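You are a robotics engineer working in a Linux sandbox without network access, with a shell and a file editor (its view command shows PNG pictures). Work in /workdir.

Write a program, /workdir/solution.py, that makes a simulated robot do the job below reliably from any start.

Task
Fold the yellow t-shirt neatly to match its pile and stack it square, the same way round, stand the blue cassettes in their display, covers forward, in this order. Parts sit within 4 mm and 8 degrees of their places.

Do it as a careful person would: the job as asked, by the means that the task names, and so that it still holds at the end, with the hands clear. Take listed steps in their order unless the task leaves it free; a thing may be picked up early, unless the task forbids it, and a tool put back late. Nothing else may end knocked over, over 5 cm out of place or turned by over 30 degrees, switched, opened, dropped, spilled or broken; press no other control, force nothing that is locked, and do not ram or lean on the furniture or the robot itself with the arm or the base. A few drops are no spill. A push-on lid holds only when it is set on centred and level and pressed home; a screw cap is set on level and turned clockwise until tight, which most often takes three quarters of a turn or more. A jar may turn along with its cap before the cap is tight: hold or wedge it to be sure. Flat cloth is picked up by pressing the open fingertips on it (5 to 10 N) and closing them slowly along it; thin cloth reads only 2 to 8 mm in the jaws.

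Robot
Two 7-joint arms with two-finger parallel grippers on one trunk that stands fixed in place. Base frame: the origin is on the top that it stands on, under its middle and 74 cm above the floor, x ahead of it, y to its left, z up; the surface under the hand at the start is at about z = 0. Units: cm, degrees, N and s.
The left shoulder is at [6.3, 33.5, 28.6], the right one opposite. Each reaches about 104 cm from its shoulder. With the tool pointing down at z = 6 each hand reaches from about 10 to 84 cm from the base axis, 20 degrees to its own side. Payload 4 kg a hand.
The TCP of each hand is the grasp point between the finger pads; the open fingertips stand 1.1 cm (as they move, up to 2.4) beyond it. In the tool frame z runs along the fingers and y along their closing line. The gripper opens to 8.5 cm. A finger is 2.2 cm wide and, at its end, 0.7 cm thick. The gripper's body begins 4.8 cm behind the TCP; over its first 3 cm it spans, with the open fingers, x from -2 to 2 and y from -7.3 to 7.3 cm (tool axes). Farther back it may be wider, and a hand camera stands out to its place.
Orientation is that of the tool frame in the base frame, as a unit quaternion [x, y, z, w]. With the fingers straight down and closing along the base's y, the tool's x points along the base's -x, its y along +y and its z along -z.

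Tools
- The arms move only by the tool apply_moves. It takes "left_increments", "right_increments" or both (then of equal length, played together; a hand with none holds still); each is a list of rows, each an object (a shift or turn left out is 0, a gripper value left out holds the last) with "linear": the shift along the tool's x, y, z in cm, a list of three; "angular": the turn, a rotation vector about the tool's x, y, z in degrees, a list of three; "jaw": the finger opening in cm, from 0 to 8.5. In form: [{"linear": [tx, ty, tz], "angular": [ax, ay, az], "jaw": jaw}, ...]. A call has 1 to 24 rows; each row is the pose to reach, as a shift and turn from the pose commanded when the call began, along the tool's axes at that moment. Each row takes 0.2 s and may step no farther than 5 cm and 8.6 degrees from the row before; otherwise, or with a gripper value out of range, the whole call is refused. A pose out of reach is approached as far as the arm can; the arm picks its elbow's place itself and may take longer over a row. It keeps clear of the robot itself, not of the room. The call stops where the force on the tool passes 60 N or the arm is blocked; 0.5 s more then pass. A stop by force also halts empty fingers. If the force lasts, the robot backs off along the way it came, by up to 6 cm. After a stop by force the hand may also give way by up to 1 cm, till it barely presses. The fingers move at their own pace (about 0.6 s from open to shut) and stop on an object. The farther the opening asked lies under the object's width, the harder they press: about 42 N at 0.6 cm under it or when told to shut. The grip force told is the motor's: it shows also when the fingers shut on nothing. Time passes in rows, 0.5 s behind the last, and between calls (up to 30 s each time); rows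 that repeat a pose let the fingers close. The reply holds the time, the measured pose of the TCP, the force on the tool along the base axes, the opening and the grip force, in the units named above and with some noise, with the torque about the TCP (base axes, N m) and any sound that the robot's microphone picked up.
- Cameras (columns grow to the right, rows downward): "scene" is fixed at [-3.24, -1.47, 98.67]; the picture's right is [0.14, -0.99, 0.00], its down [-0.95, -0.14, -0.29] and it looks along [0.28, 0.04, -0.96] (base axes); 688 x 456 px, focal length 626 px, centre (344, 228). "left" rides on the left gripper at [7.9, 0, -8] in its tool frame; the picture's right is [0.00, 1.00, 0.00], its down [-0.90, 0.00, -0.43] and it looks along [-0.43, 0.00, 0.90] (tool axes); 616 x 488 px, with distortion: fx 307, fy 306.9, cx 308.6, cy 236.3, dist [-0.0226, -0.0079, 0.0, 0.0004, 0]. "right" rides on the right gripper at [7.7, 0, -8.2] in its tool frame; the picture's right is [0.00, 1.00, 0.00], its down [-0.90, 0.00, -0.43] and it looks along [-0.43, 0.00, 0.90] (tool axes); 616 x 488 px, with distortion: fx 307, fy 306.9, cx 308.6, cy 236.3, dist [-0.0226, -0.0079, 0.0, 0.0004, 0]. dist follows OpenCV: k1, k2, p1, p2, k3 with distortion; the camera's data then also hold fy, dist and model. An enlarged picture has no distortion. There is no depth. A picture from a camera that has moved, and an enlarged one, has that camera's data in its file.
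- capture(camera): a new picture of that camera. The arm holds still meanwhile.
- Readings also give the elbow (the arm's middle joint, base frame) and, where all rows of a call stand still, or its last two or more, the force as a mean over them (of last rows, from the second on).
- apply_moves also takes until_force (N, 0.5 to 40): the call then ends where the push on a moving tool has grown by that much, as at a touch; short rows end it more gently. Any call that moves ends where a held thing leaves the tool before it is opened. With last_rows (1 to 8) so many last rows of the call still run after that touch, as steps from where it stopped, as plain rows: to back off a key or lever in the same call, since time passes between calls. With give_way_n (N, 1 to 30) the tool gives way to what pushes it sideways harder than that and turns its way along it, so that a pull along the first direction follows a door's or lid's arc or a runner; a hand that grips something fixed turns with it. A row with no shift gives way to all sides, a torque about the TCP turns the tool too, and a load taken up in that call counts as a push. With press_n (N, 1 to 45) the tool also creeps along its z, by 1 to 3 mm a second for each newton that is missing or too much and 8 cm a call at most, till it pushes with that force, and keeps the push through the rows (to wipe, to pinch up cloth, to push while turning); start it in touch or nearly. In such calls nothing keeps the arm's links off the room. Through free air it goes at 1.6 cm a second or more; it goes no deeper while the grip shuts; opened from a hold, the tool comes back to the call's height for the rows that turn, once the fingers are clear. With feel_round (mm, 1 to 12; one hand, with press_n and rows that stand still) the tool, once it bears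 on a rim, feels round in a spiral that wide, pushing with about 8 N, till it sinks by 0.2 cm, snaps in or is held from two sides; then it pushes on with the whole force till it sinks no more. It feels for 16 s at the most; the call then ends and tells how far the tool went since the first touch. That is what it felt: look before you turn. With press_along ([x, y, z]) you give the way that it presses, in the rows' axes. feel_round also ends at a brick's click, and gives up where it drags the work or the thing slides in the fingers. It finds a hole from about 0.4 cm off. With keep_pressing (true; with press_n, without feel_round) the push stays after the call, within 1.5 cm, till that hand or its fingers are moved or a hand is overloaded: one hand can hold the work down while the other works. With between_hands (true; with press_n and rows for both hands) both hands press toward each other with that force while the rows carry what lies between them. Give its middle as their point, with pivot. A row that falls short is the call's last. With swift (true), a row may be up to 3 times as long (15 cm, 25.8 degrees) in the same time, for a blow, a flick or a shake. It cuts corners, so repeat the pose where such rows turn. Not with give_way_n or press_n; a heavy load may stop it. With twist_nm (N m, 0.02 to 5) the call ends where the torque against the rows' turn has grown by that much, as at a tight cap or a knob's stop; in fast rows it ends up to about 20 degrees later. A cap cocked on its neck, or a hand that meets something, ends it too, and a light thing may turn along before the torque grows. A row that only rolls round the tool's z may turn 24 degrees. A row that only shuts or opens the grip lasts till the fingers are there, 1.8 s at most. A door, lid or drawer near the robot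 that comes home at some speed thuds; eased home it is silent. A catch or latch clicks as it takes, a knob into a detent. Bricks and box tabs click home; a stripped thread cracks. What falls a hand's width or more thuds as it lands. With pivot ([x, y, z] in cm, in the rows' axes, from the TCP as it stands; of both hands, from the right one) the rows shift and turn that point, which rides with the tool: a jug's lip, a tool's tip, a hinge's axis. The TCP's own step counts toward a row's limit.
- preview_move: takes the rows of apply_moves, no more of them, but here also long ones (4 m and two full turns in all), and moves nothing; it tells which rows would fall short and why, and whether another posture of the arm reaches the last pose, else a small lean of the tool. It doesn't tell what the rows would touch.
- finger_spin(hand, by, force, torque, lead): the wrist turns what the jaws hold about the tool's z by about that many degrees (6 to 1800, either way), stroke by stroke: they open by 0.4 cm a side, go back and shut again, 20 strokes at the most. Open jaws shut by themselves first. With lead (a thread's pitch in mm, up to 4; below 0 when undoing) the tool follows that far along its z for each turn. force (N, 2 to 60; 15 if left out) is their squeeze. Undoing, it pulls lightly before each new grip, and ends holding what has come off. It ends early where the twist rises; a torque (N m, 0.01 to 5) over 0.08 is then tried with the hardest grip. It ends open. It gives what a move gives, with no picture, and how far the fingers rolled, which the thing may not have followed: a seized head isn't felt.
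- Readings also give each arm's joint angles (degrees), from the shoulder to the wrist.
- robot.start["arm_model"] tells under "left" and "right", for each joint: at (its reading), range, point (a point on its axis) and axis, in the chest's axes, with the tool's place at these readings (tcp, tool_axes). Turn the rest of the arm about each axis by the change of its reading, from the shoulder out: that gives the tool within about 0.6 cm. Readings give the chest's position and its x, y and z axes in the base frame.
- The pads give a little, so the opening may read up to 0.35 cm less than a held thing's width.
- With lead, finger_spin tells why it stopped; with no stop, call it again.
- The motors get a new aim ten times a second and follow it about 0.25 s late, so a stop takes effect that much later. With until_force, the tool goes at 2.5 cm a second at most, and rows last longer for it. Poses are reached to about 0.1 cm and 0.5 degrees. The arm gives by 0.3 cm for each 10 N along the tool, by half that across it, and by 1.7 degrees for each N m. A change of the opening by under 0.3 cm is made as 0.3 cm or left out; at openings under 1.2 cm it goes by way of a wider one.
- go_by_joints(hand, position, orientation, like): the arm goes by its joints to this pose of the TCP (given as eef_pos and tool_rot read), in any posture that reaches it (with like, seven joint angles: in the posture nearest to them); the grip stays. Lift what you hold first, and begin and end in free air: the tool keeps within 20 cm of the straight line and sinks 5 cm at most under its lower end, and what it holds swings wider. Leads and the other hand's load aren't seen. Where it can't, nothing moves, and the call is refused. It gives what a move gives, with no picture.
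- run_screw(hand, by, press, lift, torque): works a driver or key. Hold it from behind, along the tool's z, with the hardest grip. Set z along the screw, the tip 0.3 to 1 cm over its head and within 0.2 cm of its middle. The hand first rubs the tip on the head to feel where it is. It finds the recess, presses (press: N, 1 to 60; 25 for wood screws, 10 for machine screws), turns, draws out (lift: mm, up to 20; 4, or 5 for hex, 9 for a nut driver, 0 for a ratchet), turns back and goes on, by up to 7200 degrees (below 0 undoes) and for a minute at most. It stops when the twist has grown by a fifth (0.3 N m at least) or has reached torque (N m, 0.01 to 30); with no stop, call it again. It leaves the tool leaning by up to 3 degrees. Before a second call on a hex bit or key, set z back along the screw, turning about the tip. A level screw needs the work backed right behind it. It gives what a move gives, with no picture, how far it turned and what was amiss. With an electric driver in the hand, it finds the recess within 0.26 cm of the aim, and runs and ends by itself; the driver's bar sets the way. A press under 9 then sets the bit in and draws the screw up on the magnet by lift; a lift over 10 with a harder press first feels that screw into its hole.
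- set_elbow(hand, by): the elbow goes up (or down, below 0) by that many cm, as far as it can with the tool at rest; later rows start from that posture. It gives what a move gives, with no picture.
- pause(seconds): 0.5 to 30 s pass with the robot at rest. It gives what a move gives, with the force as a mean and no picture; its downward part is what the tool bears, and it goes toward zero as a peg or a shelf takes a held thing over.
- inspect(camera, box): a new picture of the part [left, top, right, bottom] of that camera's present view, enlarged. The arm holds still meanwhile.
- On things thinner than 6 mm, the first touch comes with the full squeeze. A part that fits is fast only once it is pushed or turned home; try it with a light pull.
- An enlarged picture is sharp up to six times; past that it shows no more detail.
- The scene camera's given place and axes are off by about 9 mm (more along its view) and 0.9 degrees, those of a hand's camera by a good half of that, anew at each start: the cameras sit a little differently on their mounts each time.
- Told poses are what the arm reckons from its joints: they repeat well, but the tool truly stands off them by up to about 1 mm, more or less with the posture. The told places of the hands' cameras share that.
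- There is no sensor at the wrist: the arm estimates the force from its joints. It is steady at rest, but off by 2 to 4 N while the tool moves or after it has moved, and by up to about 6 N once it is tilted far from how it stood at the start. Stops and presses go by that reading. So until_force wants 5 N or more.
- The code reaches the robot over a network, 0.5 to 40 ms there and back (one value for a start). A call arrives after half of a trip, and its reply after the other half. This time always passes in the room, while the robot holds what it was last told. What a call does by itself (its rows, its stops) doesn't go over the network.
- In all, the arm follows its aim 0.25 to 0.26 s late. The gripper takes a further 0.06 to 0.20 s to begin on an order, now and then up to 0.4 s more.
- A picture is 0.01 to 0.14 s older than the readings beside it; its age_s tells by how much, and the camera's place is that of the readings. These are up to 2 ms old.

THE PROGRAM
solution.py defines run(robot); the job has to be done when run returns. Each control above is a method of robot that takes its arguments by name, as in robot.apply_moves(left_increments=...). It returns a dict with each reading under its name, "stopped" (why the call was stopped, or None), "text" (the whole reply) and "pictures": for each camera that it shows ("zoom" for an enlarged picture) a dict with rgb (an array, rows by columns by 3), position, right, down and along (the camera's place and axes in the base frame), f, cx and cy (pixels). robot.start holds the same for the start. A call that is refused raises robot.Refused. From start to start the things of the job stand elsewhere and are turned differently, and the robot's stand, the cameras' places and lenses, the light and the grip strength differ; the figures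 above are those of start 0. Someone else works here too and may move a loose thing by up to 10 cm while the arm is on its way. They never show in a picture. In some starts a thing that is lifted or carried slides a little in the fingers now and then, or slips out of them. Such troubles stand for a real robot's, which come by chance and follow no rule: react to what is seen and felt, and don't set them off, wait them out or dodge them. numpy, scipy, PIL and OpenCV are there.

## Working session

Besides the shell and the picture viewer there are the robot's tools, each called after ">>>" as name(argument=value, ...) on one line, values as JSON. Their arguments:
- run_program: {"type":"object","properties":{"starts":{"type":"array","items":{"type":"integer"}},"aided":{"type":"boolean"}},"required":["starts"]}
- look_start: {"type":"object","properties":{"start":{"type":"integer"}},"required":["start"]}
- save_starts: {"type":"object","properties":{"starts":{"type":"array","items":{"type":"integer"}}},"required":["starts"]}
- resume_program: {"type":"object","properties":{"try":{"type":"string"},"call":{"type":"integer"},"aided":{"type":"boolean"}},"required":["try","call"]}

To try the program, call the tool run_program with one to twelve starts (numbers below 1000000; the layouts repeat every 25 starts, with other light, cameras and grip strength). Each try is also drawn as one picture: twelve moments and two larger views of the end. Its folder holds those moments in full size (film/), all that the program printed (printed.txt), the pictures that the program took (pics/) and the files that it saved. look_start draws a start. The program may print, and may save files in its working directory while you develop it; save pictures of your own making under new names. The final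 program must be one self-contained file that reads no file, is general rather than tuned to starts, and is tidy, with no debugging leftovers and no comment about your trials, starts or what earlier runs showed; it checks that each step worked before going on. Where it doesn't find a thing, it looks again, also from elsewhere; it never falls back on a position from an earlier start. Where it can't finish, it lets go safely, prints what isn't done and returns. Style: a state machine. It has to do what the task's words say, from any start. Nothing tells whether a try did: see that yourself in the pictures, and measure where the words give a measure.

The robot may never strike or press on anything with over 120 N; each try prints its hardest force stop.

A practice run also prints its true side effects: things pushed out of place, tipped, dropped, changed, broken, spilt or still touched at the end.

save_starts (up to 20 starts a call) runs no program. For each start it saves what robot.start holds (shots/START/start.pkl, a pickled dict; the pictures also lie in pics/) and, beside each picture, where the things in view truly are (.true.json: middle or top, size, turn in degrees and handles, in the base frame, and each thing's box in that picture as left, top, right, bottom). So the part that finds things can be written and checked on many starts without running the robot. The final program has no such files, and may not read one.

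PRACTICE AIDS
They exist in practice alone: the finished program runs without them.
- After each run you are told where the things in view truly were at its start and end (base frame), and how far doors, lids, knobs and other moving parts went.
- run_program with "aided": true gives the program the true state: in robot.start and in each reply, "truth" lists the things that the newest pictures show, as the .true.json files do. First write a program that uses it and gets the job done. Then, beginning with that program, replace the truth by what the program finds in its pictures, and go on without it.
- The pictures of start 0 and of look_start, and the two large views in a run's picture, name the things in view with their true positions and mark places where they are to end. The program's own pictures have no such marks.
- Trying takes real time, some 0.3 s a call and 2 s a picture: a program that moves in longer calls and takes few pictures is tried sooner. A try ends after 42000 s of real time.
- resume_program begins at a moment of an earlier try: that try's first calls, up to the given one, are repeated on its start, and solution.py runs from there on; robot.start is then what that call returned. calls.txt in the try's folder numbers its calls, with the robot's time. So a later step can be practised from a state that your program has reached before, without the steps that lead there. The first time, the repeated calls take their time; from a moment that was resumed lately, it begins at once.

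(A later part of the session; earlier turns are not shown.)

>>> run_program(starts=[0,1,2,3,4,5,6,7,14,17,19,20], aided=true)

```text
start 0: the program ran to its end; ended at 248 s after 87 calls; force stops 0; side effects: none; picture: runs/016_start0/film.png
truly, at the start (base frame, cm): yellow kids t-shirt middle [29.3, 20.9, 3.2], its own corners (two of the hem, then the upper outer ends) [[21.4, 20.5, 0.1], [28.6, 21.4, 0.1], [34.2, 11.1, 0.1], [23.8, 28.6, 0.1]], the middle of its top edge [37.7, 18.7, 0.5], 20% lying open; stepped cassette stand middle [24.7, -18.5, 4.4], turned 90.0 degrees; blue album cassette middle [41.7, -25.3, 4.4], turned 179.0 degrees; blue album cassette middle [41.7, -20.9, 4.4], turned -179.0 degrees; blue album cassette middle [41.8, -16.5, 4.4], turned 180.0 degrees; blue album cassette middle [41.8, -12.1, 4.4], turned 179.0 degrees; white tape board middle [31.9, -18.6, 0.5], turned 90.0 degrees
truly, at the end (base frame, cm): yellow kids t-shirt middle [31.2, 53.6, 6.5], its own corners (two of the hem, then the upper outer ends) [[19.5, 50.9, 6.2], [23.8, 63.8, 5.8], [28.2, 55.7, 7.0], [27.0, 53.8, 5.5]], the middle of its top edge [20.4, 53.7, 6.2], 29% lying open; stepped cassette stand middle [24.7, -18.5, 4.4], turned 90.0 degrees; blue album cassette middle [41.7, -25.3, 4.4], turned 179.0 degrees; blue album cassette middle [41.7, -20.9, 4.4], turned -179.0 degrees; blue album cassette middle [41.8, -16.5, 4.4], turned 180.0 degrees; blue album cassette middle [41.8, -12.1, 4.4], turned 179.0 degrees; white tape board middle [31.9, -18.6, 0.5], turned 90.0 degrees; pink polishing cloth middle [13.8, -53.6, 1.8], its own corners [[14.8, -64.8, 0.1], [13.1, -55.4, 0.1], [4.9, -47.8, 0.1], [23.6, -52.1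, 0.1]], 32% lying open
open_shirt: a hand fell short of its goal
open_shirt: a hand fell short of its goal
Not done: the cassettes are not all in the display

start 1: the program crashed; ended at 50 s after 26 calls; force stops 0; side effects: none; picture: runs/016_start1/film.png
truly, at the start (base frame, cm): yellow kids t-shirt middle [28.7, 19.1, 3.2], its own corners (two of the hem, then the upper outer ends) [[36.6, 19.5, 0.1], [29.4, 18.6, 0.1], [23.8, 28.9, 0.1], [34.2, 11.4, 0.1]], the middle of its top edge [20.3, 21.3, 0.5], 20% lying open; stepped cassette stand middle [23.4, -19.7, 4.4], turned 87.0 degrees; blue album cassette middle [40.1, -27.1, 4.4], turned 176.0 degrees; blue album cassette middle [40.3, -22.7, 4.4], turned 178.0 degrees; blue album cassette middle [40.5, -18.3, 4.4], turned 177.0 degrees; blue album cassette middle [40.7, -13.9, 4.4], turned 176.0 degrees; white tape board middle [30.6, -20.1, 0.5], turned 87.0 degrees; pink polishing cloth middle [13.8, -53.6, 1.8], its own corners [[14.8, -64.8, 0.1], [13.1, -55.4, 0.1], [4.8, -47.8, 0.1], [23.6, -52.1, 0.1]], 32% lying open
truly, at the end (base frame, cm): yellow kids t-shirt middle [28.7, 19.1, 3.2], its own corners (two of the hem, then the upper outer ends) [[36.6, 19.5, 0.1], [29.4, 18.6, 0.1], [23.8, 28.9, 0.1], [34.2, 11.4, 0.1]], the middle of its top edge [20.3, 21.3, 0.5], 20% lying open; stepped cassette stand middle [23.4, -19.7, 4.4], turned 87.0 degrees; blue album cassette middle [40.1, -27.1, 4.4], turned 176.0 degrees; blue album cassette middle [40.3, -22.7, 4.4], turned 178.0 degrees; blue album cassette middle [40.5, -18.3, 4.4], turned 177.0 degrees; blue album cassette middle [40.7, -13.9, 4.4], turned 176.0 degrees; white tape board middle [30.6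, -20.1, 0.5], turned 87.0 degrees; folded yellow t-shirt middle [31.9, 55.9, 4.0], turned 77.0 degrees; folded yellow t-shirt middle [30.9, 56.0, 1.9], turned 74.0 degrees; black shirt board middle [31.3, 55.6, 0.5], turned 75.0 degrees; pink polishing cloth middle [13.8, -53.6, 1.8], its own corners [[14.8, -64.8, 0.1], [13.1, -55.4, 0.1], [4.8, -47.8, 0.1], [23.6, -52.1, 0.1]], 32% lying open
survey_pile: the pile is not to be seen
Traceback (most recent call last):
  File "solution.py", line 1116, in run
    Job(robot).run()
    ~~~~~~~~~~~~~~^^
  File "solution.py", line 678, in run
    state = state()
  File "solution.py", line 840, in survey_shirt
    self.cloth = self.see_shirt()
                 ~~~~~~~~~~~~~~^^
  File "solution.py", line 788, in see_shirt
    pile = [(x, y, z) for x in (-1.5, self.pile.length + 1.5) for y in (-11, 11) for z in (0, PILE_TOP + 0.5)]
                                      ^^^^^^^^^^^^^^^^
AttributeError: 'NoneType' object has no attribute 'length'

start 2: the program ran to its end; ended at 305 s after 124 calls; force stops 0; side effects: none; picture: runs/016_start2/film.png
truly, at the start (base frame, cm): yellow kids t-shirt middle [28.7, 19.1, 3.2], its own corners (two of the hem, then the upper outer ends) [[36.6, 19.5, 0.1], [29.4, 18.6, 0.1], [23.8, 28.9, 0.1], [34.2, 11.4, 0.1]], the middle of its top edge [20.3, 21.3, 0.5], 20% lying open; stepped cassette stand middle [22.1, -19.0, 4.4], turned 88.0 degrees; blue album cassette middle [38.9, -26.1, 4.4], turned 177.0 degrees; blue album cassette middle [39.0, -21.7, 4.4], turned 179.0 degrees; blue album cassette middle [39.1, -17.3, 4.4], turned 178.0 degrees; blue album cassette middle [39.3, -12.9, 4.4], turned 177.0 degrees; white tape board middle [29.3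, -19.2, 0.5], turned 88.0 degrees; pink polishing cloth middle [13.8, -53.6, 1.8], its own corners [[14.8, -64.8, 0.1], [13.1, -55.4, 0.1], [4.8, -47.8, 0.1], [23.6, -52.1, 0.1]], 32% lying open
truly, at the end (base frame, cm): yellow kids t-shirt middle [30.5, 14.3, 0.6], its own corners (two of the hem, then the upper outer ends) [[10.9, 24.5, 1.9], [12.5, 1.3, 0.2], [47.9, 7.1, 0.4], [39.2, 31.3, 0.3]], the middle of its top edge [50.1, 17.6, 0.2], 71% lying open; stepped cassette stand middle [22.1, -19.0, 4.4], turned 88.0 degrees; blue album cassette middle [38.9, -26.1, 4.4], turned 177.0 degrees; blue album cassette middle [39.0, -21.7, 4.4], turned 179.0 degrees; blue album cassette middle [39.1, -17.3, 4.4], turned 178.0 degrees; blue album cassette middle [39.3, -12.9, 4.4], turned 177.0 degrees; white tape board middle [29.3, -19.2, 0.5], turned 88.0 degrees; pink polishing cloth middle [13.8, -53.6, 1.8], its own corners [[14.8, -64.8, 0.1], [13.1, -55.4, 0.1], [4.8, -47.8, 0.1], [23.6, -52.1, 0.1]], 32% lying open
survey_strip: the fold is not neat
spread_shirt: stopped in row 1 (left hand): the arm was blocked (arm near the other arm); the commanded pose is now the measured one
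spread_shirt: a hand fell short of its goal
spread_shirt: a hand fell short of its goal
Not done: the t-shirt is not stacked; the cassettes are not all in the display

start 3: the program ran to its end; ended at 309 s after 123 calls; force stops 0; side effects: none; picture: runs/016_start3/film.png
truly, at the start (base frame, cm): yellow kids t-shirt middle [28.7, 19.1, 3.2], its own corners (two of the hem, then the upper outer ends) [[36.6, 19.5, 0.1], [29.4, 18.6, 0.1], [23.8, 28.9, 0.1], [34.2, 11.4, 0.1]], the middle of its top edge [20.3, 21.3, 0.5], 20% lying open; stepped cassette stand middle [22.2, -21.4, 4.4], turned 95.0 degrees; blue album cassette middle [39.6, -26.6, 4.4], turned -176.0 degrees; blue album cassette middle [39.3, -22.2, 4.4], turned -174.0 degrees; blue album cassette middle [38.9, -17.9, 4.4], turned -175.0 degrees; blue album cassette middle [38.5, -13.5, 4.4], turned -176.0 degrees; white tape board middle [29.3, -20.9, 0.5], turned 95.0 degrees; pink polishing cloth middle [13.8, -53.6, 1.8], its own corners [[14.8, -64.8, 0.1], [13.1, -55.4, 0.1], [4.8, -47.8, 0.1], [23.6, -52.1, 0.1]], 32% lying open
truly, at the end (base frame, cm): yellow kids t-shirt middle [39.8, 22.5, 0.5], its own corners (two of the hem, then the upper outer ends) [[23.7, 39.7, 0.2], [20.1, 15.2, 0.2], [52.2, 2.7, -1.9], [44.4, 20.7, 0.1]], the middle of its top edge [54.4, 27.9, -4.0], 57% lying open; stepped cassette stand middle [22.2, -21.4, 4.4], turned 95.0 degrees; blue album cassette middle [39.6, -26.6, 4.4], turned -176.0 degrees; blue album cassette middle [39.3, -22.2, 4.4], turned -174.0 degrees; blue album cassette middle [38.9, -17.9, 4.4], turned -175.0 degrees; blue album cassette middle [38.5, -13.5, 4.4], turned -176.0 degrees; white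 tape board middle [29.3, -20.9, 0.5], turned 95.0 degrees; pink polishing cloth middle [13.8, -53.6, 1.8], its own corners [[14.8, -64.8, 0.1], [13.1, -55.4, 0.1], [4.8, -47.8, 0.1], [23.6, -52.1, 0.1]], 32% lying open
fold_first_side: a hand does not hold the cloth
Not done: the t-shirt is not stacked; the cassettes are not all in the display

start 4: the program ran to its end; ended at 204 s after 77 calls; force stops 0; side effects: none; picture: runs/016_start4/film.png
truly, at the start (base frame, cm): yellow kids t-shirt middle [29.3, 20.9, 3.2], its own corners (two of the hem, then the upper outer ends) [[21.4, 20.5, 0.1], [28.6, 21.4, 0.1], [34.2, 11.1, 0.1], [23.8, 28.6, 0.1]], the middle of its top edge [37.7, 18.7, 0.5], 20% lying open; stepped cassette stand middle [24.0, -21.0, 4.4], turned 94.0 degrees; blue album cassette middle [41.4, -26.5, 4.4], turned -177.0 degrees; blue album cassette middle [41.1, -22.2, 4.4], turned -175.0 degrees; blue album cassette middle [40.8, -17.8, 4.4], turned -176.0 degrees; blue album cassette middle [40.6, -13.4, 4.4], turned -177.0 degrees; white tape board middle [31.2, -20.6, 0.5], turned 94.0 degrees
truly, at the end (base frame, cm): yellow kids t-shirt middle [27.6, 55.7, 6.2], its own corners (two of the hem, then the upper outer ends) [[18.4, 48.1, 5.7], [17.1, 66.2, 3.8], [21.7, 60.8, 6.2], [21.4, 55.3, 6.4]], the middle of its top edge [17.1, 52.6, 5.5], 32% lying open; stepped cassette stand middle [24.0, -21.0, 4.4], turned 94.0 degrees; blue album cassette middle [41.4, -26.5, 4.4], turned -177.0 degrees; blue album cassette middle [41.1, -22.2, 4.4], turned -175.0 degrees; blue album cassette middle [40.8, -17.8, 4.4], turned -176.0 degrees; blue album cassette middle [40.6, -13.4, 4.4], turned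 -177.0 degrees; white tape board middle [31.2, -20.6, 0.5], turned 94.0 degrees; pink polishing cloth middle [13.8, -53.6, 1.8], its own corners [[14.8, -64.8, 0.1], [13.1, -55.4, 0.1], [4.8, -47.8, 0.1], [23.6, -52.1, 0.1]], 32% lying open
Not done: the cassettes are not all in the display

start 5: the program crashed; ended at 50 s after 26 calls; force stops 0; side effects: none; picture: runs/016_start5/film.png
truly, at the start (base frame, cm): yellow kids t-shirt middle [29.3, 20.9, 3.2], its own corners (two of the hem, then the upper outer ends) [[21.4, 20.5, 0.1], [28.6, 21.4, 0.1], [34.2, 11.1, 0.1], [23.8, 28.6, 0.1]], the middle of its top edge [37.7, 18.7, 0.5], 20% lying open; stepped cassette stand middle [22.4, -20.0, 4.4], turned 89.0 degrees; blue album cassette middle [39.3, -26.8, 4.4], turned 178.0 degrees; blue album cassette middle [39.4, -22.4, 4.4], turned -180.0 degrees; blue album cassette middle [39.5, -18.0, 4.4], turned 179.0 degrees; blue album cassette middle [39.5, -13.6, 4.4], turned 178.0 degrees; white tape board middle [29.6, -20.1, 0.5], turned 89.0 degrees
truly, at the end (base frame, cm): yellow kids t-shirt middle [29.3, 20.9, 3.2], its own corners (two of the hem, then the upper outer ends) [[21.4, 20.5, 0.1], [28.6, 21.4, 0.1], [34.2, 11.1, 0.1], [23.8, 28.6, 0.1]], the middle of its top edge [37.7, 18.7, 0.5], 20% lying open; stepped cassette stand middle [22.4, -20.0, 4.4], turned 89.0 degrees; blue album cassette middle [39.3, -26.8, 4.4], turned 178.0 degrees; blue album cassette middle [39.4, -22.4, 4.4], turned -180.0 degrees; blue album cassette middle [39.5, -18.0, 4.4], turned 179.0 degrees; blue album cassette middle [39.5, -13.6, 4.4], turned 178.0 degrees; white tape board middle [29.6, -20.1, 0.5], turned 89.0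 degrees; folded yellow t-shirt middle [31.6, 56.0, 4.0], turned 114.0 degrees; folded yellow t-shirt middle [30.9, 55.3, 1.9], turned 111.0 degrees; black shirt board middle [31.3, 55.4, 0.5], turned 112.0 degrees; pink polishing cloth middle [13.8, -53.6, 1.8], its own corners [[14.8, -64.8, 0.1], [13.1, -55.4, 0.1], [4.8, -47.8, 0.1], [23.6, -52.1, 0.1]], 32% lying open
survey_pile: the pile is not to be seen
Traceback (most recent call last):
  File "solution.py", line 1116, in run
    Job(robot).run()
    ~~~~~~~~~~~~~~^^
  File "solution.py", line 678, in run
    state = state()
  File "solution.py", line 840, in survey_shirt
    self.cloth = self.see_shirt()
                 ~~~~~~~~~~~~~~^^
  File "solution.py", line 788, in see_shirt
    pile = [(x, y, z) for x in (-1.5, self.pile.length + 1.5) for y in (-11, 11) for z in (0, PILE_TOP + 0.5)]
                                      ^^^^^^^^^^^^^^^^
AttributeError: 'NoneType' object has no attribute 'length'

start 6: the program ran to its end; ended at 185 s after 72 calls; force stops 0; side effects: none; picture: runs/016_start6/film.png
truly, at the start (base frame, cm): yellow kids t-shirt middle [28.7, 19.1, 3.2], its own corners (two of the hem, then the upper outer ends) [[36.6, 19.5, 0.1], [29.4, 18.6, 0.1], [23.8, 28.9, 0.1], [34.2, 11.4, 0.1]], the middle of its top edge [20.3, 21.3, 0.5], 20% lying open; stepped cassette stand middle [23.8, -19.0, 4.4], turned 91.0 degrees; blue album cassette middle [40.9, -25.4, 4.4], turned 180.0 degrees; blue album cassette middle [40.8, -21.0, 4.4], turned -178.0 degrees; blue album cassette middle [40.7, -16.6, 4.4], turned -179.0 degrees; blue album cassette middle [40.6, -12.2, 4.4], turned 180.0 degrees; white tape board middle [31.0, -18.9, 0.5], turned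 91.0 degrees
truly, at the end (base frame, cm): yellow kids t-shirt middle [29.1, 55.4, 6.2], its own corners (two of the hem, then the upper outer ends) [[20.2, 44.6, 6.2], [18.0, 64.1, 1.9], [25.3, 57.0, 6.4], [24.8, 53.6, 5.5]], the middle of its top edge [19.5, 52.5, 5.5], 32% lying open; stepped cassette stand middle [23.8, -19.0, 4.4], turned 91.0 degrees; blue album cassette middle [40.9, -25.4, 4.4], turned 180.0 degrees; blue album cassette middle [40.8, -21.0, 4.4], turned -178.0 degrees; blue album cassette middle [40.7, -16.6, 4.4], turned -179.0 degrees; blue album cassette middle [40.6, -12.2, 4.4], turned 180.0 degrees; white tape board middle [31.0, -18.9, 0.5], turned 91.0 degrees; pink polishing cloth middle [13.8, -53.6, 1.8], its own corners [[14.8, -64.8, 0.1], [13.1, -55.4, 0.1], [4.9, -47.8, 0.1], [23.6, -52.1, 0.1]], 32% lying open
Not done: the cassettes are not all in the display

start 7: the program crashed; ended at 47 s after 26 calls; force stops 0; side effects: none; picture: runs/016_start7/film.png
truly, at the start (base frame, cm): yellow kids t-shirt middle [28.7, 19.1, 3.2], its own corners (two of the hem, then the upper outer ends) [[36.6, 19.5, 0.1], [29.4, 18.6, 0.1], [23.8, 28.9, 0.1], [34.2, 11.4, 0.1]], the middle of its top edge [20.3, 21.3, 0.5], 20% lying open; stepped cassette stand middle [22.2, -20.0, 4.4], turned 98.0 degrees; blue album cassette middle [39.9, -24.2, 4.4], turned -173.0 degrees; blue album cassette middle [39.3, -19.8, 4.4], turned -171.0 degrees; blue album cassette middle [38.7, -15.5, 4.4], turned -172.0 degrees; blue album cassette middle [38.1, -11.1, 4.4], turned -173.0 degrees; white tape board middle [29.3, -19.0, 0.5], turned 98.0 degrees
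truly, at the end (base frame, cm): yellow kids t-shirt middle [28.7, 19.1, 3.2], its own corners (two of the hem, then the upper outer ends) [[36.6, 19.5, 0.1], [29.4, 18.6, 0.1], [23.8, 28.9, 0.1], [34.2, 11.4, 0.1]], the middle of its top edge [20.3, 21.3, 0.5], 20% lying open; stepped cassette stand middle [22.2, -20.0, 4.4], turned 98.0 degrees; blue album cassette middle [39.9, -24.2, 4.4], turned -173.0 degrees; blue album cassette middle [39.3, -19.8, 4.4], turned -171.0 degrees; blue album cassette middle [38.7, -15.5, 4.4], turned -172.0 degrees; blue album cassette middle [38.1, -11.1, 4.4], turned -173.0 degrees; white tape board middle [29.3, -19.0, 0.5], turned 98.0 degrees; folded yellow t-shirt middle [32.7, 56.2, 4.0], turned 78.0 degrees; folded yellow t-shirt middle [31.7, 56.4, 1.9], turned 76.0 degrees; black shirt board middle [32.1, 55.9, 0.5], turned 77.0 degrees; pink polishing cloth middle [13.8, -53.6, 1.8], its own corners [[14.8, -64.8, 0.1], [13.1, -55.4, 0.1], [4.8, -47.8, 0.1], [23.6, -52.1, 0.1]], 32% lying open
survey_pile: the pile is not to be seen
Traceback (most recent call last):
  File "solution.py", line 1116, in run
    Job(robot).run()
    ~~~~~~~~~~~~~~^^
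  File "solution.py", line 678, in run
    state = state()
  File "solution.py", line 840, in survey_shirt
    self.cloth = self.see_shirt()
                 ~~~~~~~~~~~~~~^^
  File "solution.py", line 788, in see_shirt
    pile = [(x, y, z) for x in (-1.5, self.pile.length + 1.5) for y in (-11, 11) for z in (0, PILE_TOP + 0.5)]
                                      ^^^^^^^^^^^^^^^^
AttributeError: 'NoneType' object has no attribute 'length'

start 14: the program crashed; ended at 49 s after 26 calls; force stops 0; side effects: none; picture: runs/016_start14/film.png
truly, at the start (base frame, cm): yellow kids t-shirt middle [29.3, 20.9, 3.2], its own corners (two of the hem, then the upper outer ends) [[21.4, 20.5, 0.1], [28.6, 21.4, 0.1], [34.2, 11.1, 0.1], [23.8, 28.6, 0.1]], the middle of its top edge [37.7, 18.7, 0.5], 20% lying open; stepped cassette stand middle [24.6, -19.1, 4.4], turned 88.0 degrees; blue album cassette middle [41.4, -26.2, 4.4], turned 177.0 degrees; blue album cassette middle [41.5, -21.8, 4.4], turned 179.0 degrees; blue album cassette middle [41.6, -17.4, 4.4], turned 178.0 degrees; blue album cassette middle [41.8, -13.0, 4.4], turned 177.0 degrees; white tape board middle [31.8, -19.3, 0.5], turned 88.0 degrees; pink polishing cloth middle [13.8, -53.6, 1.8], its own corners [[14.8, -64.8, 0.1], [13.1, -55.4, 0.1], [4.8, -47.8, 0.1], [23.6, -52.1, 0.1]], 32% lying open
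truly, at the end (base frame, cm): yellow kids t-shirt middle [29.3, 20.9, 3.2], its own corners (two of the hem, then the upper outer ends) [[21.4, 20.5, 0.1], [28.6, 21.4, 0.1], [34.2, 11.1, 0.1], [23.8, 28.6, 0.1]], the middle of its top edge [37.7, 18.7, 0.5], 20% lying open; stepped cassette stand middle [24.6, -19.1, 4.4], turned 88.0 degrees; blue album cassette middle [41.4, -26.2, 4.4], turned 177.0 degrees; blue album cassette middle [41.5, -21.8, 4.4], turned 179.0 degrees; blue album cassette middle [41.6, -17.4, 4.4], turned 178.0 degrees; blue album cassette middle [41.8, -13.0, 4.4], turned 177.0 degrees; white tape board middle [31.8, -19.3, 0.5], turned 88.0 degrees; folded yellow t-shirt middle [33.3, 58.1, 4.0], turned 87.0 degrees; folded yellow t-shirt middle [32.3, 58.1, 1.9], turned 85.0 degrees; black shirt board middle [32.8, 57.7, 0.5], turned 86.0 degrees; pink polishing cloth middle [13.8, -53.6, 1.8], its own corners [[14.8, -64.8, 0.1], [13.1, -55.4, 0.1], [4.8, -47.8, 0.1], [23.6, -52.1, 0.1]], 32% lying open
survey_pile: the pile is not to be seen
Traceback (most recent call last):
  File "solution.py", line 1116, in run
    Job(robot).run()
    ~~~~~~~~~~~~~~^^
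  File "solution.py", line 678, in run
    state = state()
  File "solution.py", line 840, in survey_shirt
    self.cloth = self.see_shirt()
                 ~~~~~~~~~~~~~~^^
  File "solution.py", line 788, in see_shirt
    pile = [(x, y, z) for x in (-1.5, self.pile.length + 1.5) for y in (-11, 11) for z in (0, PILE_TOP + 0.5)]
                                      ^^^^^^^^^^^^^^^^
AttributeError: 'NoneType' object has no attribute 'length'

start 17: the program ran to its end; ended at 216 s after 76 calls; force stops 0; side effects: none; picture: runs/016_start17/film.png
truly, at the start (base frame, cm): yellow kids t-shirt middle [28.7, 19.1, 3.2], its own corners (two of the hem, then the upper outer ends) [[36.6, 19.5, 0.1], [29.4, 18.6, 0.1], [23.8, 28.9, 0.1], [34.2, 11.4, 0.1]], the middle of its top edge [20.3, 21.3, 0.5], 20% lying open; stepped cassette stand middle [22.4, -20.7, 4.4], turned 91.0 degrees; blue album cassette middle [39.4, -27.1, 4.4], turned 180.0 degrees; blue album cassette middle [39.4, -22.7, 4.4], turned -178.0 degrees; blue album cassette middle [39.3, -18.3, 4.4], turned -179.0 degrees; blue album cassette middle [39.3, -13.9, 4.4], turned 180.0 degrees; white tape board middle [29.6, -20.6, 0.5], turned 91.0 degrees
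truly, at the end (base frame, cm): yellow kids t-shirt middle [28.4, 52.1, 5.8], its own corners (two of the hem, then the upper outer ends) [[22.5, 42.0, 1.3], [21.1, 61.8, 3.8], [22.1, 56.7, 5.6], [20.3, 43.7, 5.9]], the middle of its top edge [18.4, 52.9, 6.3], 34% lying open; stepped cassette stand middle [22.4, -20.7, 4.4], turned 91.0 degrees; blue album cassette middle [39.4, -27.1, 4.4], turned 180.0 degrees; blue album cassette middle [39.4, -22.7, 4.4], turned -178.0 degrees; blue album cassette middle [39.3, -18.3, 4.4], turned -179.0 degrees; blue album cassette middle [39.3, -13.9, 4.4], turned 180.0 degrees; white tape board middle [29.6, -20.6, 0.5], turned 91.0 degrees; pink polishing cloth middle [13.8, -53.6, 1.8], its own corners [[14.8, -64.8, 0.1], [13.1, -55.4, 0.1], [4.8, -47.8, 0.1], [23.6, -52.1, 0.1]], 32% lying open
Not done: the cassettes are not all in the display

start 19: the program ran to its end; ended at 310 s after 123 calls; force stops 0; side effects: none; picture: runs/016_start19/film.png
truly, at the start (base frame, cm): yellow kids t-shirt middle [29.3, 20.9, 3.2], its own corners (two of the hem, then the upper outer ends) [[21.4, 20.5, 0.1], [28.6, 21.4, 0.1], [34.2, 11.1, 0.1], [23.8, 28.6, 0.1]], the middle of its top edge [37.7, 18.7, 0.5], 20% lying open; stepped cassette stand middle [24.6, -18.9, 4.4], turned 92.0 degrees; blue album cassette middle [41.9, -24.8, 4.4], turned -179.0 degrees; blue album cassette middle [41.7, -20.4, 4.4], turned -177.0 degrees; blue album cassette middle [41.5, -16.0, 4.4], turned -178.0 degrees; blue album cassette middle [41.4, -11.6, 4.4], turned -179.0 degrees; white tape board middle [31.8, -18.6, 0.5], turned 92.0 degrees
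truly, at the end (base frame, cm): yellow kids t-shirt middle [32.2, 14.1, 0.4], its own corners (two of the hem, then the upper outer ends) [[8.2, 23.7, 0.2], [13.0, -2.0, 0.5], [45.5, -5.5, 1.0], [42.6, 29.8, 0.3]], the middle of its top edge [52.4, 17.5, 0.2], 87% lying open; stepped cassette stand middle [24.6, -18.9, 4.4], turned 92.0 degrees; blue album cassette middle [41.9, -24.8, 4.4], turned -179.0 degrees; blue album cassette middle [41.7, -20.4, 4.4], turned -177.0 degrees; blue album cassette middle [41.5, -16.0, 4.4], turned -178.0 degrees; blue album cassette middle [41.4, -11.6, 4.4], turned -179.0 degrees; white tape board middle [31.8, -18.6, 0.5], turned 92.0 degrees
Not done: the t-shirt is not stacked; the cassettes are not all in the display

start 20: the program crashed; ended at 49 s after 26 calls; force stops 0; side effects: none; picture: runs/016_start20/film.png
truly, at the start (base frame, cm): yellow kids t-shirt middle [29.3, 20.9, 3.2], its own corners (two of the hem, then the upper outer ends) [[21.4, 20.5, 0.1], [28.6, 21.4, 0.1], [34.2, 11.1, 0.1], [23.8, 28.6, 0.1]], the middle of its top edge [37.7, 18.7, 0.5], 20% lying open; stepped cassette stand middle [22.6, -18.9, 4.4], turned 84.0 degrees; blue album cassette middle [38.9, -27.1, 4.4], turned 173.0 degrees; blue album cassette middle [39.3, -22.7, 4.4], turned 175.0 degrees; blue album cassette middle [39.7, -18.3, 4.4], turned 174.0 degrees; blue album cassette middle [40.1, -14.0, 4.4], turned 173.0 degrees; white tape board middle [29.8, -19.6, 0.5], turned 84.0 degrees
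truly, at the end (base frame, cm): yellow kids t-shirt middle [29.3, 20.9, 3.2], its own corners (two of the hem, then the upper outer ends) [[21.4, 20.5, 0.1], [28.6, 21.4, 0.1], [34.2, 11.1, 0.1], [23.8, 28.6, 0.1]], the middle of its top edge [37.7, 18.7, 0.5], 20% lying open; stepped cassette stand middle [22.6, -18.9, 4.4], turned 84.0 degrees; blue album cassette middle [38.9, -27.1, 4.4], turned 173.0 degrees; blue album cassette middle [39.3, -22.7, 4.4], turned 175.0 degrees; blue album cassette middle [39.7, -18.3, 4.4], turned 174.0 degrees; blue album cassette middle [40.1, -14.0, 4.4], turned 173.0 degrees; white tape board middle [29.8, -19.6, 0.5], turned 84.0 degrees; folded yellow t-shirt middle [33.6, 51.4, 4.0], turned 81.0 degrees; folded yellow t-shirt middle [32.6, 51.8, 1.9], turned 79.0 degrees; black shirt board middle [33.0, 51.1, 0.5], turned 80.0 degrees; pink polishing cloth middle [13.8, -53.6, 1.8], its own corners [[14.8, -64.8, 0.1], [13.1, -55.4, 0.1], [4.8, -47.8, 0.1], [23.6, -52.1, 0.1]], 32% lying open
survey_pile: the pile is not to be seen
Traceback (most recent call last):
  File "solution.py", line 1116, in run
    Job(robot).run()
    ~~~~~~~~~~~~~~^^
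  File "solution.py", line 678, in run
    state = state()
  File "solution.py", line 840, in survey_shirt
    self.cloth = self.see_shirt()
                 ~~~~~~~~~~~~~~^^
  File "solution.py", line 788, in see_shirt
    pile = [(x, y, z) for x in (-1.5, self.pile.length + 1.5) for y in (-11, 11) for z in (0, PILE_TOP + 0.5)]
                                      ^^^^^^^^^^^^^^^^
AttributeError: 'NoneType' object has no attribute 'length'
```

```bash
cd /workdir; for s in 0 2 3 4 6 17 19; do echo "== $s"; grep -v "^  \. .*[0-9]  $\|  pic\|^STATE survey\|^STATE prep\|calib\|push on a moving" runs/016_start$s/log.txt | cut -c1-230 | sed 's/STATE //; s/array//g' | tr '\n' '|' | cut -c1-2300; echo; done
```

```text
== 0
pile (([ 40.35,  53.31, 173.39]), ([18.36, 22.53,  0.27]))|hem 8|open_shirt|  . t 47.9 real 199 r [33.5, 6.1, 17.9, -70.4, 0.1, -0.3] w4.0  EARLY right hand out of reach, approached as far as the arm can: row 17 (row 17: the arm would meet the other arm; short by 0.8 cm and 4.0 degrees|TROUBLE a hand fell short of its goal|let_go|hem 8|open_shirt|  . t 60.8 real 256 r [33.2, 6.0, 18.2, -69.6, 0.2, 0.0] w4.0  EARLY right hand out of reach, approached as far as the arm can: row 17 (row 17: the arm would meet the other arm; short by 0.9 cm and 4.0 degrees|TROUBLE a hand fell short of its goal|let_go|hem 8|open_shirt|  . t 106.8 real 1326 l [4.8, 11.7, 32.0, -14.9, 0.2, 0.1] w0.29 r [55.2, -1.7, 31.8, -14.6, -0.3, 0.0] w0.35 stopped in row 11 (right hand): the force on the tool changed by as much as was asked; the EARLY|hem 3.6|face 61.92000000000001 14.760000000000003 18.62420297461664 21.528475580048017|body True [31.11  6.42 76.66] [32.46 30.72  2.61] -18.047587923612017 19.364576534533207|spread_shirt|hem 3.3|body True [10.24 10.35  8.13] [30.89 43.25  0.24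] -22.514341148694257 21.269718435775193|fold_first_side|strip [ 34.75  36.2  -90.  ] [26.7 43.6  0.3] 0.4000000000000039 5.1|fold_second_side|strip [ 30.44  36.12 -88.85] [17.27 43.85  0.45] 1.1857428771342793 0.08996201139620652|stack_shirt|pile (([ 40.92,  52.89, 174.29]), ([20.66, 22.69,  0.99]))|stack [-0.62  0.35  0.9 ]|finish|

== 2
pile (([ 39.26,  55.6 , 176.73]), ([18.42, 22.41,  0.33]))|hem 8|open_shirt|  . t 70.8 real 1136 l [6.6, 11.3, 31.7, -15.4, 0.1, 0.2] w0.33 r [53.4, -1.2, 31.7, -14.7, -0.3, 0.0] w0.4 stopped in row 6 (right hand): the force on the tool changed by as much as was asked; the  EARLY|hem 3.3|face 21.000000000000004 0.08000000000000002 25.348229092637908 24.024407846019542|body False [29.94  5.85 71.2 ] [32.09 31.17  1.09] -17.301692082890995 19.210729142423304|spread_shirt|hem 2.3|body True [11.26 11.92  9.84] [31.39 42.01  0.33] -24.453197713679202 18.87120911061698|fold_first_side|strip [ 34.8  36.2 -90. ] [26.6 40.6  3.8] 0.1000000000000032 4.30000000000001|TROUBLE the fold is not neat|let_go|hem 5.4|body True [ 34.7  36.2 -90. ] [26.4 40.6  4. ] -13.30001261876322 17.49998980994878|spread_shirt|hem 6.2|body True [10.72 11.27 11.98] [27.19 41.14  2.36] -16.189796317950595 18.45748172336218|spread_shirt|hem 6.7|body True [ 9.9  11.22  9.84] [27.22 41.01  1.49] -15.761861184524488 18.564237317752845|spread_shirt|hem 7.0|body True [ 25.88  28.64 -72.84] [39.08 30.99  3.98] -21.64668060108366 20.505434871133545|spread_shirt|  . t 261.1 real 4605 l [36.5, 32.2, 18.9, -145.4, -1.0, -0.2] w4.03 r [11.3, 19.3, 17.3, 24.2, -0.1, -0.7] w4.03 stopped in row 1 (left hand): the arm was blocked (arm near the other arm); the commanded  EARLY stops so far: 1|TROUBLE stopped in row 1 (left hand): the arm was blocked (arm near the other arm); the commanded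 pose is now the measured one|let_go|  . t 265.2 real 4619 l [36.1, 46.0, 36.0, 0.1, -0.3, -0.1] w4.03   stops so far: 1|  . t 268.3 real 4630 r [30.0, -20.0, 24.0, 60.1, -0.1, 0.2] w4.03   stops so far: 1|  . t 269.6 real 4635 l [35.0, 35.0, 36.0, 0.1, -0.0, -0.0] w4.03 r [30.0, -20.0, 24.0, 60.1, -0.2, 0.1] w4.03   stops so far: 1|  . t 271.4 real 4642 l [29.2, 16.0, 40.3, 0.1, 9.8, 0.0] w8.51   stops so far: 1|  . t 272.6 real 4647 l [25.0, 16.0, 43.2, -0.1, -10.4, -1.5] w8.51   stops so far: 1|hem 7.1|body True [ 25.88  28.64 -72.84] [39.03 30.87  3.77] -21.646048659072285 20.50605982389174|spread_shirt|  . t 277.7 real 4667 l [37.1, 33.2, 17.9, -153.8, -0.3, -0.2] w3.96 r [10.4, 20.5, 17.3, 23.2, -0.0, 0.1] w4.03  EARLY right hand out of reach, approached as far as the arm can: row 1 (row 1: the arm would meet the other ar

== 3
pile (([  42.  ,   54.34, -172.57]), ([18.35, 22.64,  0.34]))|hem 8|open_shirt|  . t 68.7 real 1048 l [7.7, 10.9, 31.8, -15.4, 0.1, 0.2] w0.35 r [52.2, -0.9, 32.1, -14.8, 0.1, 0.5] w0.35 stopped in row 4 (right hand): the force on the tool changed by as much as was asked; the  EARLY|hem 4.5|face 10.400000000000002 0.0 0 22.96312700424488|body False [33.29  9.4  73.45] [30.39 27.58  3.49] -16.849806302217978 20.43702886078159|spread_shirt|hem 3.2|body True [ 8.7  11.28  8.13] [32.15 44.15  0.23] -25.20784246022419 20.95198429236521|fold_first_side|TROUBLE a hand does not hold the cloth|let_go|hem 8|open_shirt|  . t 180.7 real 3204 l [7.1, 11.0, 32.0, -14.9, 0.3, -0.0] w0.19 r [52.8, -1.0, 32.0, -14.9, -0.5, 0.3] w0.38 stopped in row 6 (right hand): the force on the tool changed by as much as was asked; the  EARLY|hem 8|open_shirt|  . t 217.9 real 3834 l [8.1, 10.8, 32.0, -15.1, 0.6, -0.2] w0.19 r [51.5, -0.7, 32.2, -14.9, -0.3, 0.2] w0.32 stopped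 in row 4 (left hand): the force on the tool changed by as much as was asked; the c EARLY|hem 6.4|body False [ 39.61  34.41 -93.43] [25.   24.76  8.56] -19.973370090461394 14.35258086688409|spread_shirt|hem 8|open_shirt|  . t 295.0 real 5377 l [8.0, 10.8, 31.8, -14.9, 0.2, 0.1] w0.32 r [51.8, -0.9, 32.2, -15.2, 0.0, 0.3] w0.35 stopped in row 4 (left hand): the force on the tool changed by as much as was asked; the c EARLY|hem 8|finish|

== 4
pile (([  37.36,   57.05, -175.1 ]), ([18.43, 22.5 ,  0.28]))|hem 8|open_shirt|  . t 72.2 real 1149 l [5.1, 11.7, 31.9, -15.1, 0.3, -0.2] w0.28 r [55.0, -1.7, 31.9, -15.2, -0.3, 0.5] w0.36 stopped in row 10 (left hand): the force on the tool changed by as much as was asked; the  EARLY|hem 2.6|face 49.72000000000001 5.880000000000001 16.917443734615414 20.887823071903046|body True [32.14  6.99 78.93] [32.44 30.44  2.64] -17.88076558786294 19.070744947316275|spread_shirt|hem 3.3|body True [10.2  11.07  7.56] [31.57 43.65  0.26] -21.597105626664103 21.460575125219375|fold_first_side|strip [ 34.64  36.62 -92.29] [26.47 44.18  0.16] 0.05187854572570849 5.271704354088341|fold_second_side|strip [ 30.6   36.8  -91.72] [17.9  44.12  0.54] 0.08291770554459355 0.018946486119164163|stack_shirt|pile (([  37.95,   56.74, -175.91]), ([23.23, 22.7 ,  1.52]))|stack [-0.56  0.36 -0.81]|finish|

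== 6
pile (([  38.32,   57.73, -165.96]), ([18.54, 22.61,  0.29]))|hem 8|open_shirt|  . t 65.4 real 983 l [7.7, 10.9, 31.8, -14.9, -0.3, 0.2] w0.36 r [52.4, -1.0, 32.0, -14.8, -0.1, 0.4] w0.36 stopped in row 5 (right hand): the force on the tool changed by as much as was asked; the  EARLY|hem 4.2|face 11.960000000000003 0.0 0 24.31170137052139|body False [34.29  8.47 77.78] [30.21 30.38  1.77] -16.772283733113664 19.952243080307383|spread_shirt|hem 3.0|body True [ 8.58 10.15 12.65] [32.09 44.32  0.3 ] -24.9046657903696 19.57206598468091|fold_first_side|strip [ 35.06  36.41 -91.15] [25.65 43.81  0.28] 0.6318536439053766 5.562867539726749|fold_second_side|strip [ 32.18  36.54 -91.15] [19.47 44.05  0.29] 0.18194361691436534 0.18594281715428274|stack_shirt|pile (([  39.09,   58.17, -163.94]), ([21.81, 23.25,  1.12]))|stack [-0.86 -0.24  2.02]|finish|

== 17
pile (([  39.13,   53.41, -175.86]), ([18.36, 22.38,  0.26]))|hem 8|open_shirt|  . t 69.8 real 1026 l [5.2, 11.5, 31.9, -14.9, 0.2, 0.1] w0.36 r [54.5, -1.6, 31.9, -14.7, -0.4, -0.1] w0.32 stopped in row 10 (right hand): the force on the tool changed by as much as was asked; the EARLY|hem 3.8|face 18.480000000000004 0.20000000000000004 16.84475699328675 20.551950161806946|body False [30.65 10.12 68.84] [32.21 25.84  3.63] -17.657061095170402 19.705829576459905|spread_shirt|hem 1.9|body True [ 9.15 10.99 14.72] [31.68 44.25  0.26] -24.416132525417503 19.621709005309942|fold_first_side|strip [ 34.17  37.09 -87.71] [26.49 43.82  0.22] 0.37961646018647244 3.245324809800543|fold_second_side|strip [ 30.33  37.03 -87.71] [17.55 44.15  0.72] 0.3956036755260044 0.11582740708390915|stack_shirt|pile (([  38.84,   54.56, -169.33]), ([23.91, 22.54,  1.96]))|stack [ 0.21 -1.17  6.53]|finish|

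== 19
pile False|pile False|pile (([  34.12,   60.45, -168.53]), ([18.65, 22.44,  0.38]))|hem 8|open_shirt|  . t 77.5 real 1114 l [5.4, 11.6, 31.7, -14.6, 0.1, -0.2] w0.26 r [54.8, -1.5, 32.1, -14.9, 0.0, 0.2] w0.33 stopped in row 10 (right hand): the force on the tool changed by as much as was asked; the EARLY|hem 2.8|face 42.56000000000001 3.960000000000001 16.267918850006822 20.504412106595595|body True [32.55  7.51 79.14] [32.36 30.23  2.78] -17.29745358428248 18.900520768827384|spread_shirt|hem 3.9|body True [10.39 10.84  9.09] [31.01 43.53  0.18] -23.698589155044925 17.868711009771133|spread_shirt|hem 2.5|body True [10.02 10.5   9.27] [31.27 43.44  0.16] -23.895834393897037 17.611747990148878|spread_shirt|hem 3.7|body True [10.52 10.32 10.76] [30.56 43.55  0.41] -23.00246226885816 17.657851043329792|spread_shirt|hem 3.3|body True [10.39 10.07 10.41] [30.12 43.72  0.32] -22.35061125203339 17.661692786584254|spread_shirt|hem 4.4|body True [10.56 10.95  9.74] [30.25 43.53  0.5 ] -22.707539535938718 17.669172254626115|spread_shirt|hem 5.2|body True [11.14 10.77 12.65] [29.79 43.1   0.45] -22.400434074146617 17.790997119077616|spread_shirt|hem 4.9|body True [11.11 10.98 11.53] [30.01 43.3   0.6 ] -21.70063793337562 18.107402709555792|spread_shirt|finish|
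```

```bash
cd /workdir; ls; ls dev; wc -l dev/*.py; cat dev/build.sh
```

```text
dev
pics
runs
shots
solution.py
start0
build.sh
cam.py
cam_old.py
cloth.py
core.py
dbg.py
e1.py
e2.py
e3.py
e4.py
e5.py
e6.py
e7.py
job0.py
job1.py
job2.py
kin.py
last.sh
lib0.py
lib1.py
lib2.py
load.txt
m0.png
m12.png
m24.png
mm.py
mock.py
montage.py
mounts.pkl
mounts2.pkl
mounts3.pkl
prim.py
see0.py
sheet.py
t1.py
t10.py
t11.py
t12.py
t13.py
t14.py
t15.py
t16.py
t17.py
t2.py
t20.py
t21.py
t22.py
t3.py
t5.py
t6.py
t7.py
t8.py
t9.py
tape.py
v.png
v0.png
v1.png
vo.py
   152 dev/cam.py
   163 dev/cam_old.py
   115 dev/cloth.py
   224 dev/core.py
    28 dev/dbg.py
    13 dev/e1.py
    11 dev/e2.py
    30 dev/e3.py
   106 dev/e4.py
    31 dev/e5.py
    42 dev/e6.py
    18 dev/e7.py
   114 dev/job0.py
   212 dev/job1.py
   156 dev/job2.py
    46 dev/kin.py
    85 dev/lib0.py
    93 dev/lib1.py
    34 dev/lib2.py
    14 dev/mm.py
    63 dev/mock.py
    20 dev/montage.py
    42 dev/prim.py
    45 dev/see0.py
    11 dev/sheet.py
    11 dev/t1.py
    18 dev/t10.py
    13 dev/t11.py
    12 dev/t12.py
    11 dev/t13.py
    20 dev/t14.py
     8 dev/t15.py
    19 dev/t16.py
     7 dev/t17.py
    18 dev/t2.py
    10 dev/t20.py
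    13 dev/t21.py
    29 dev/t22.py
    18 dev/t3.py
    10 dev/t5.py
    21 dev/t6.py
    16 dev/t7.py
    40 dev/t8.py
    11 dev/t9.py
   143 dev/tape.py
    29 dev/vo.py
  2345 total
cd /workdir/dev; cat core.py cam.py tape.py cloth.py job0.py job1.py job2.py ${1:-dbg.py} > ../solution.py; python3 -c "import ast;ast.parse(open(\"/workdir/solution.py\").read())"
```

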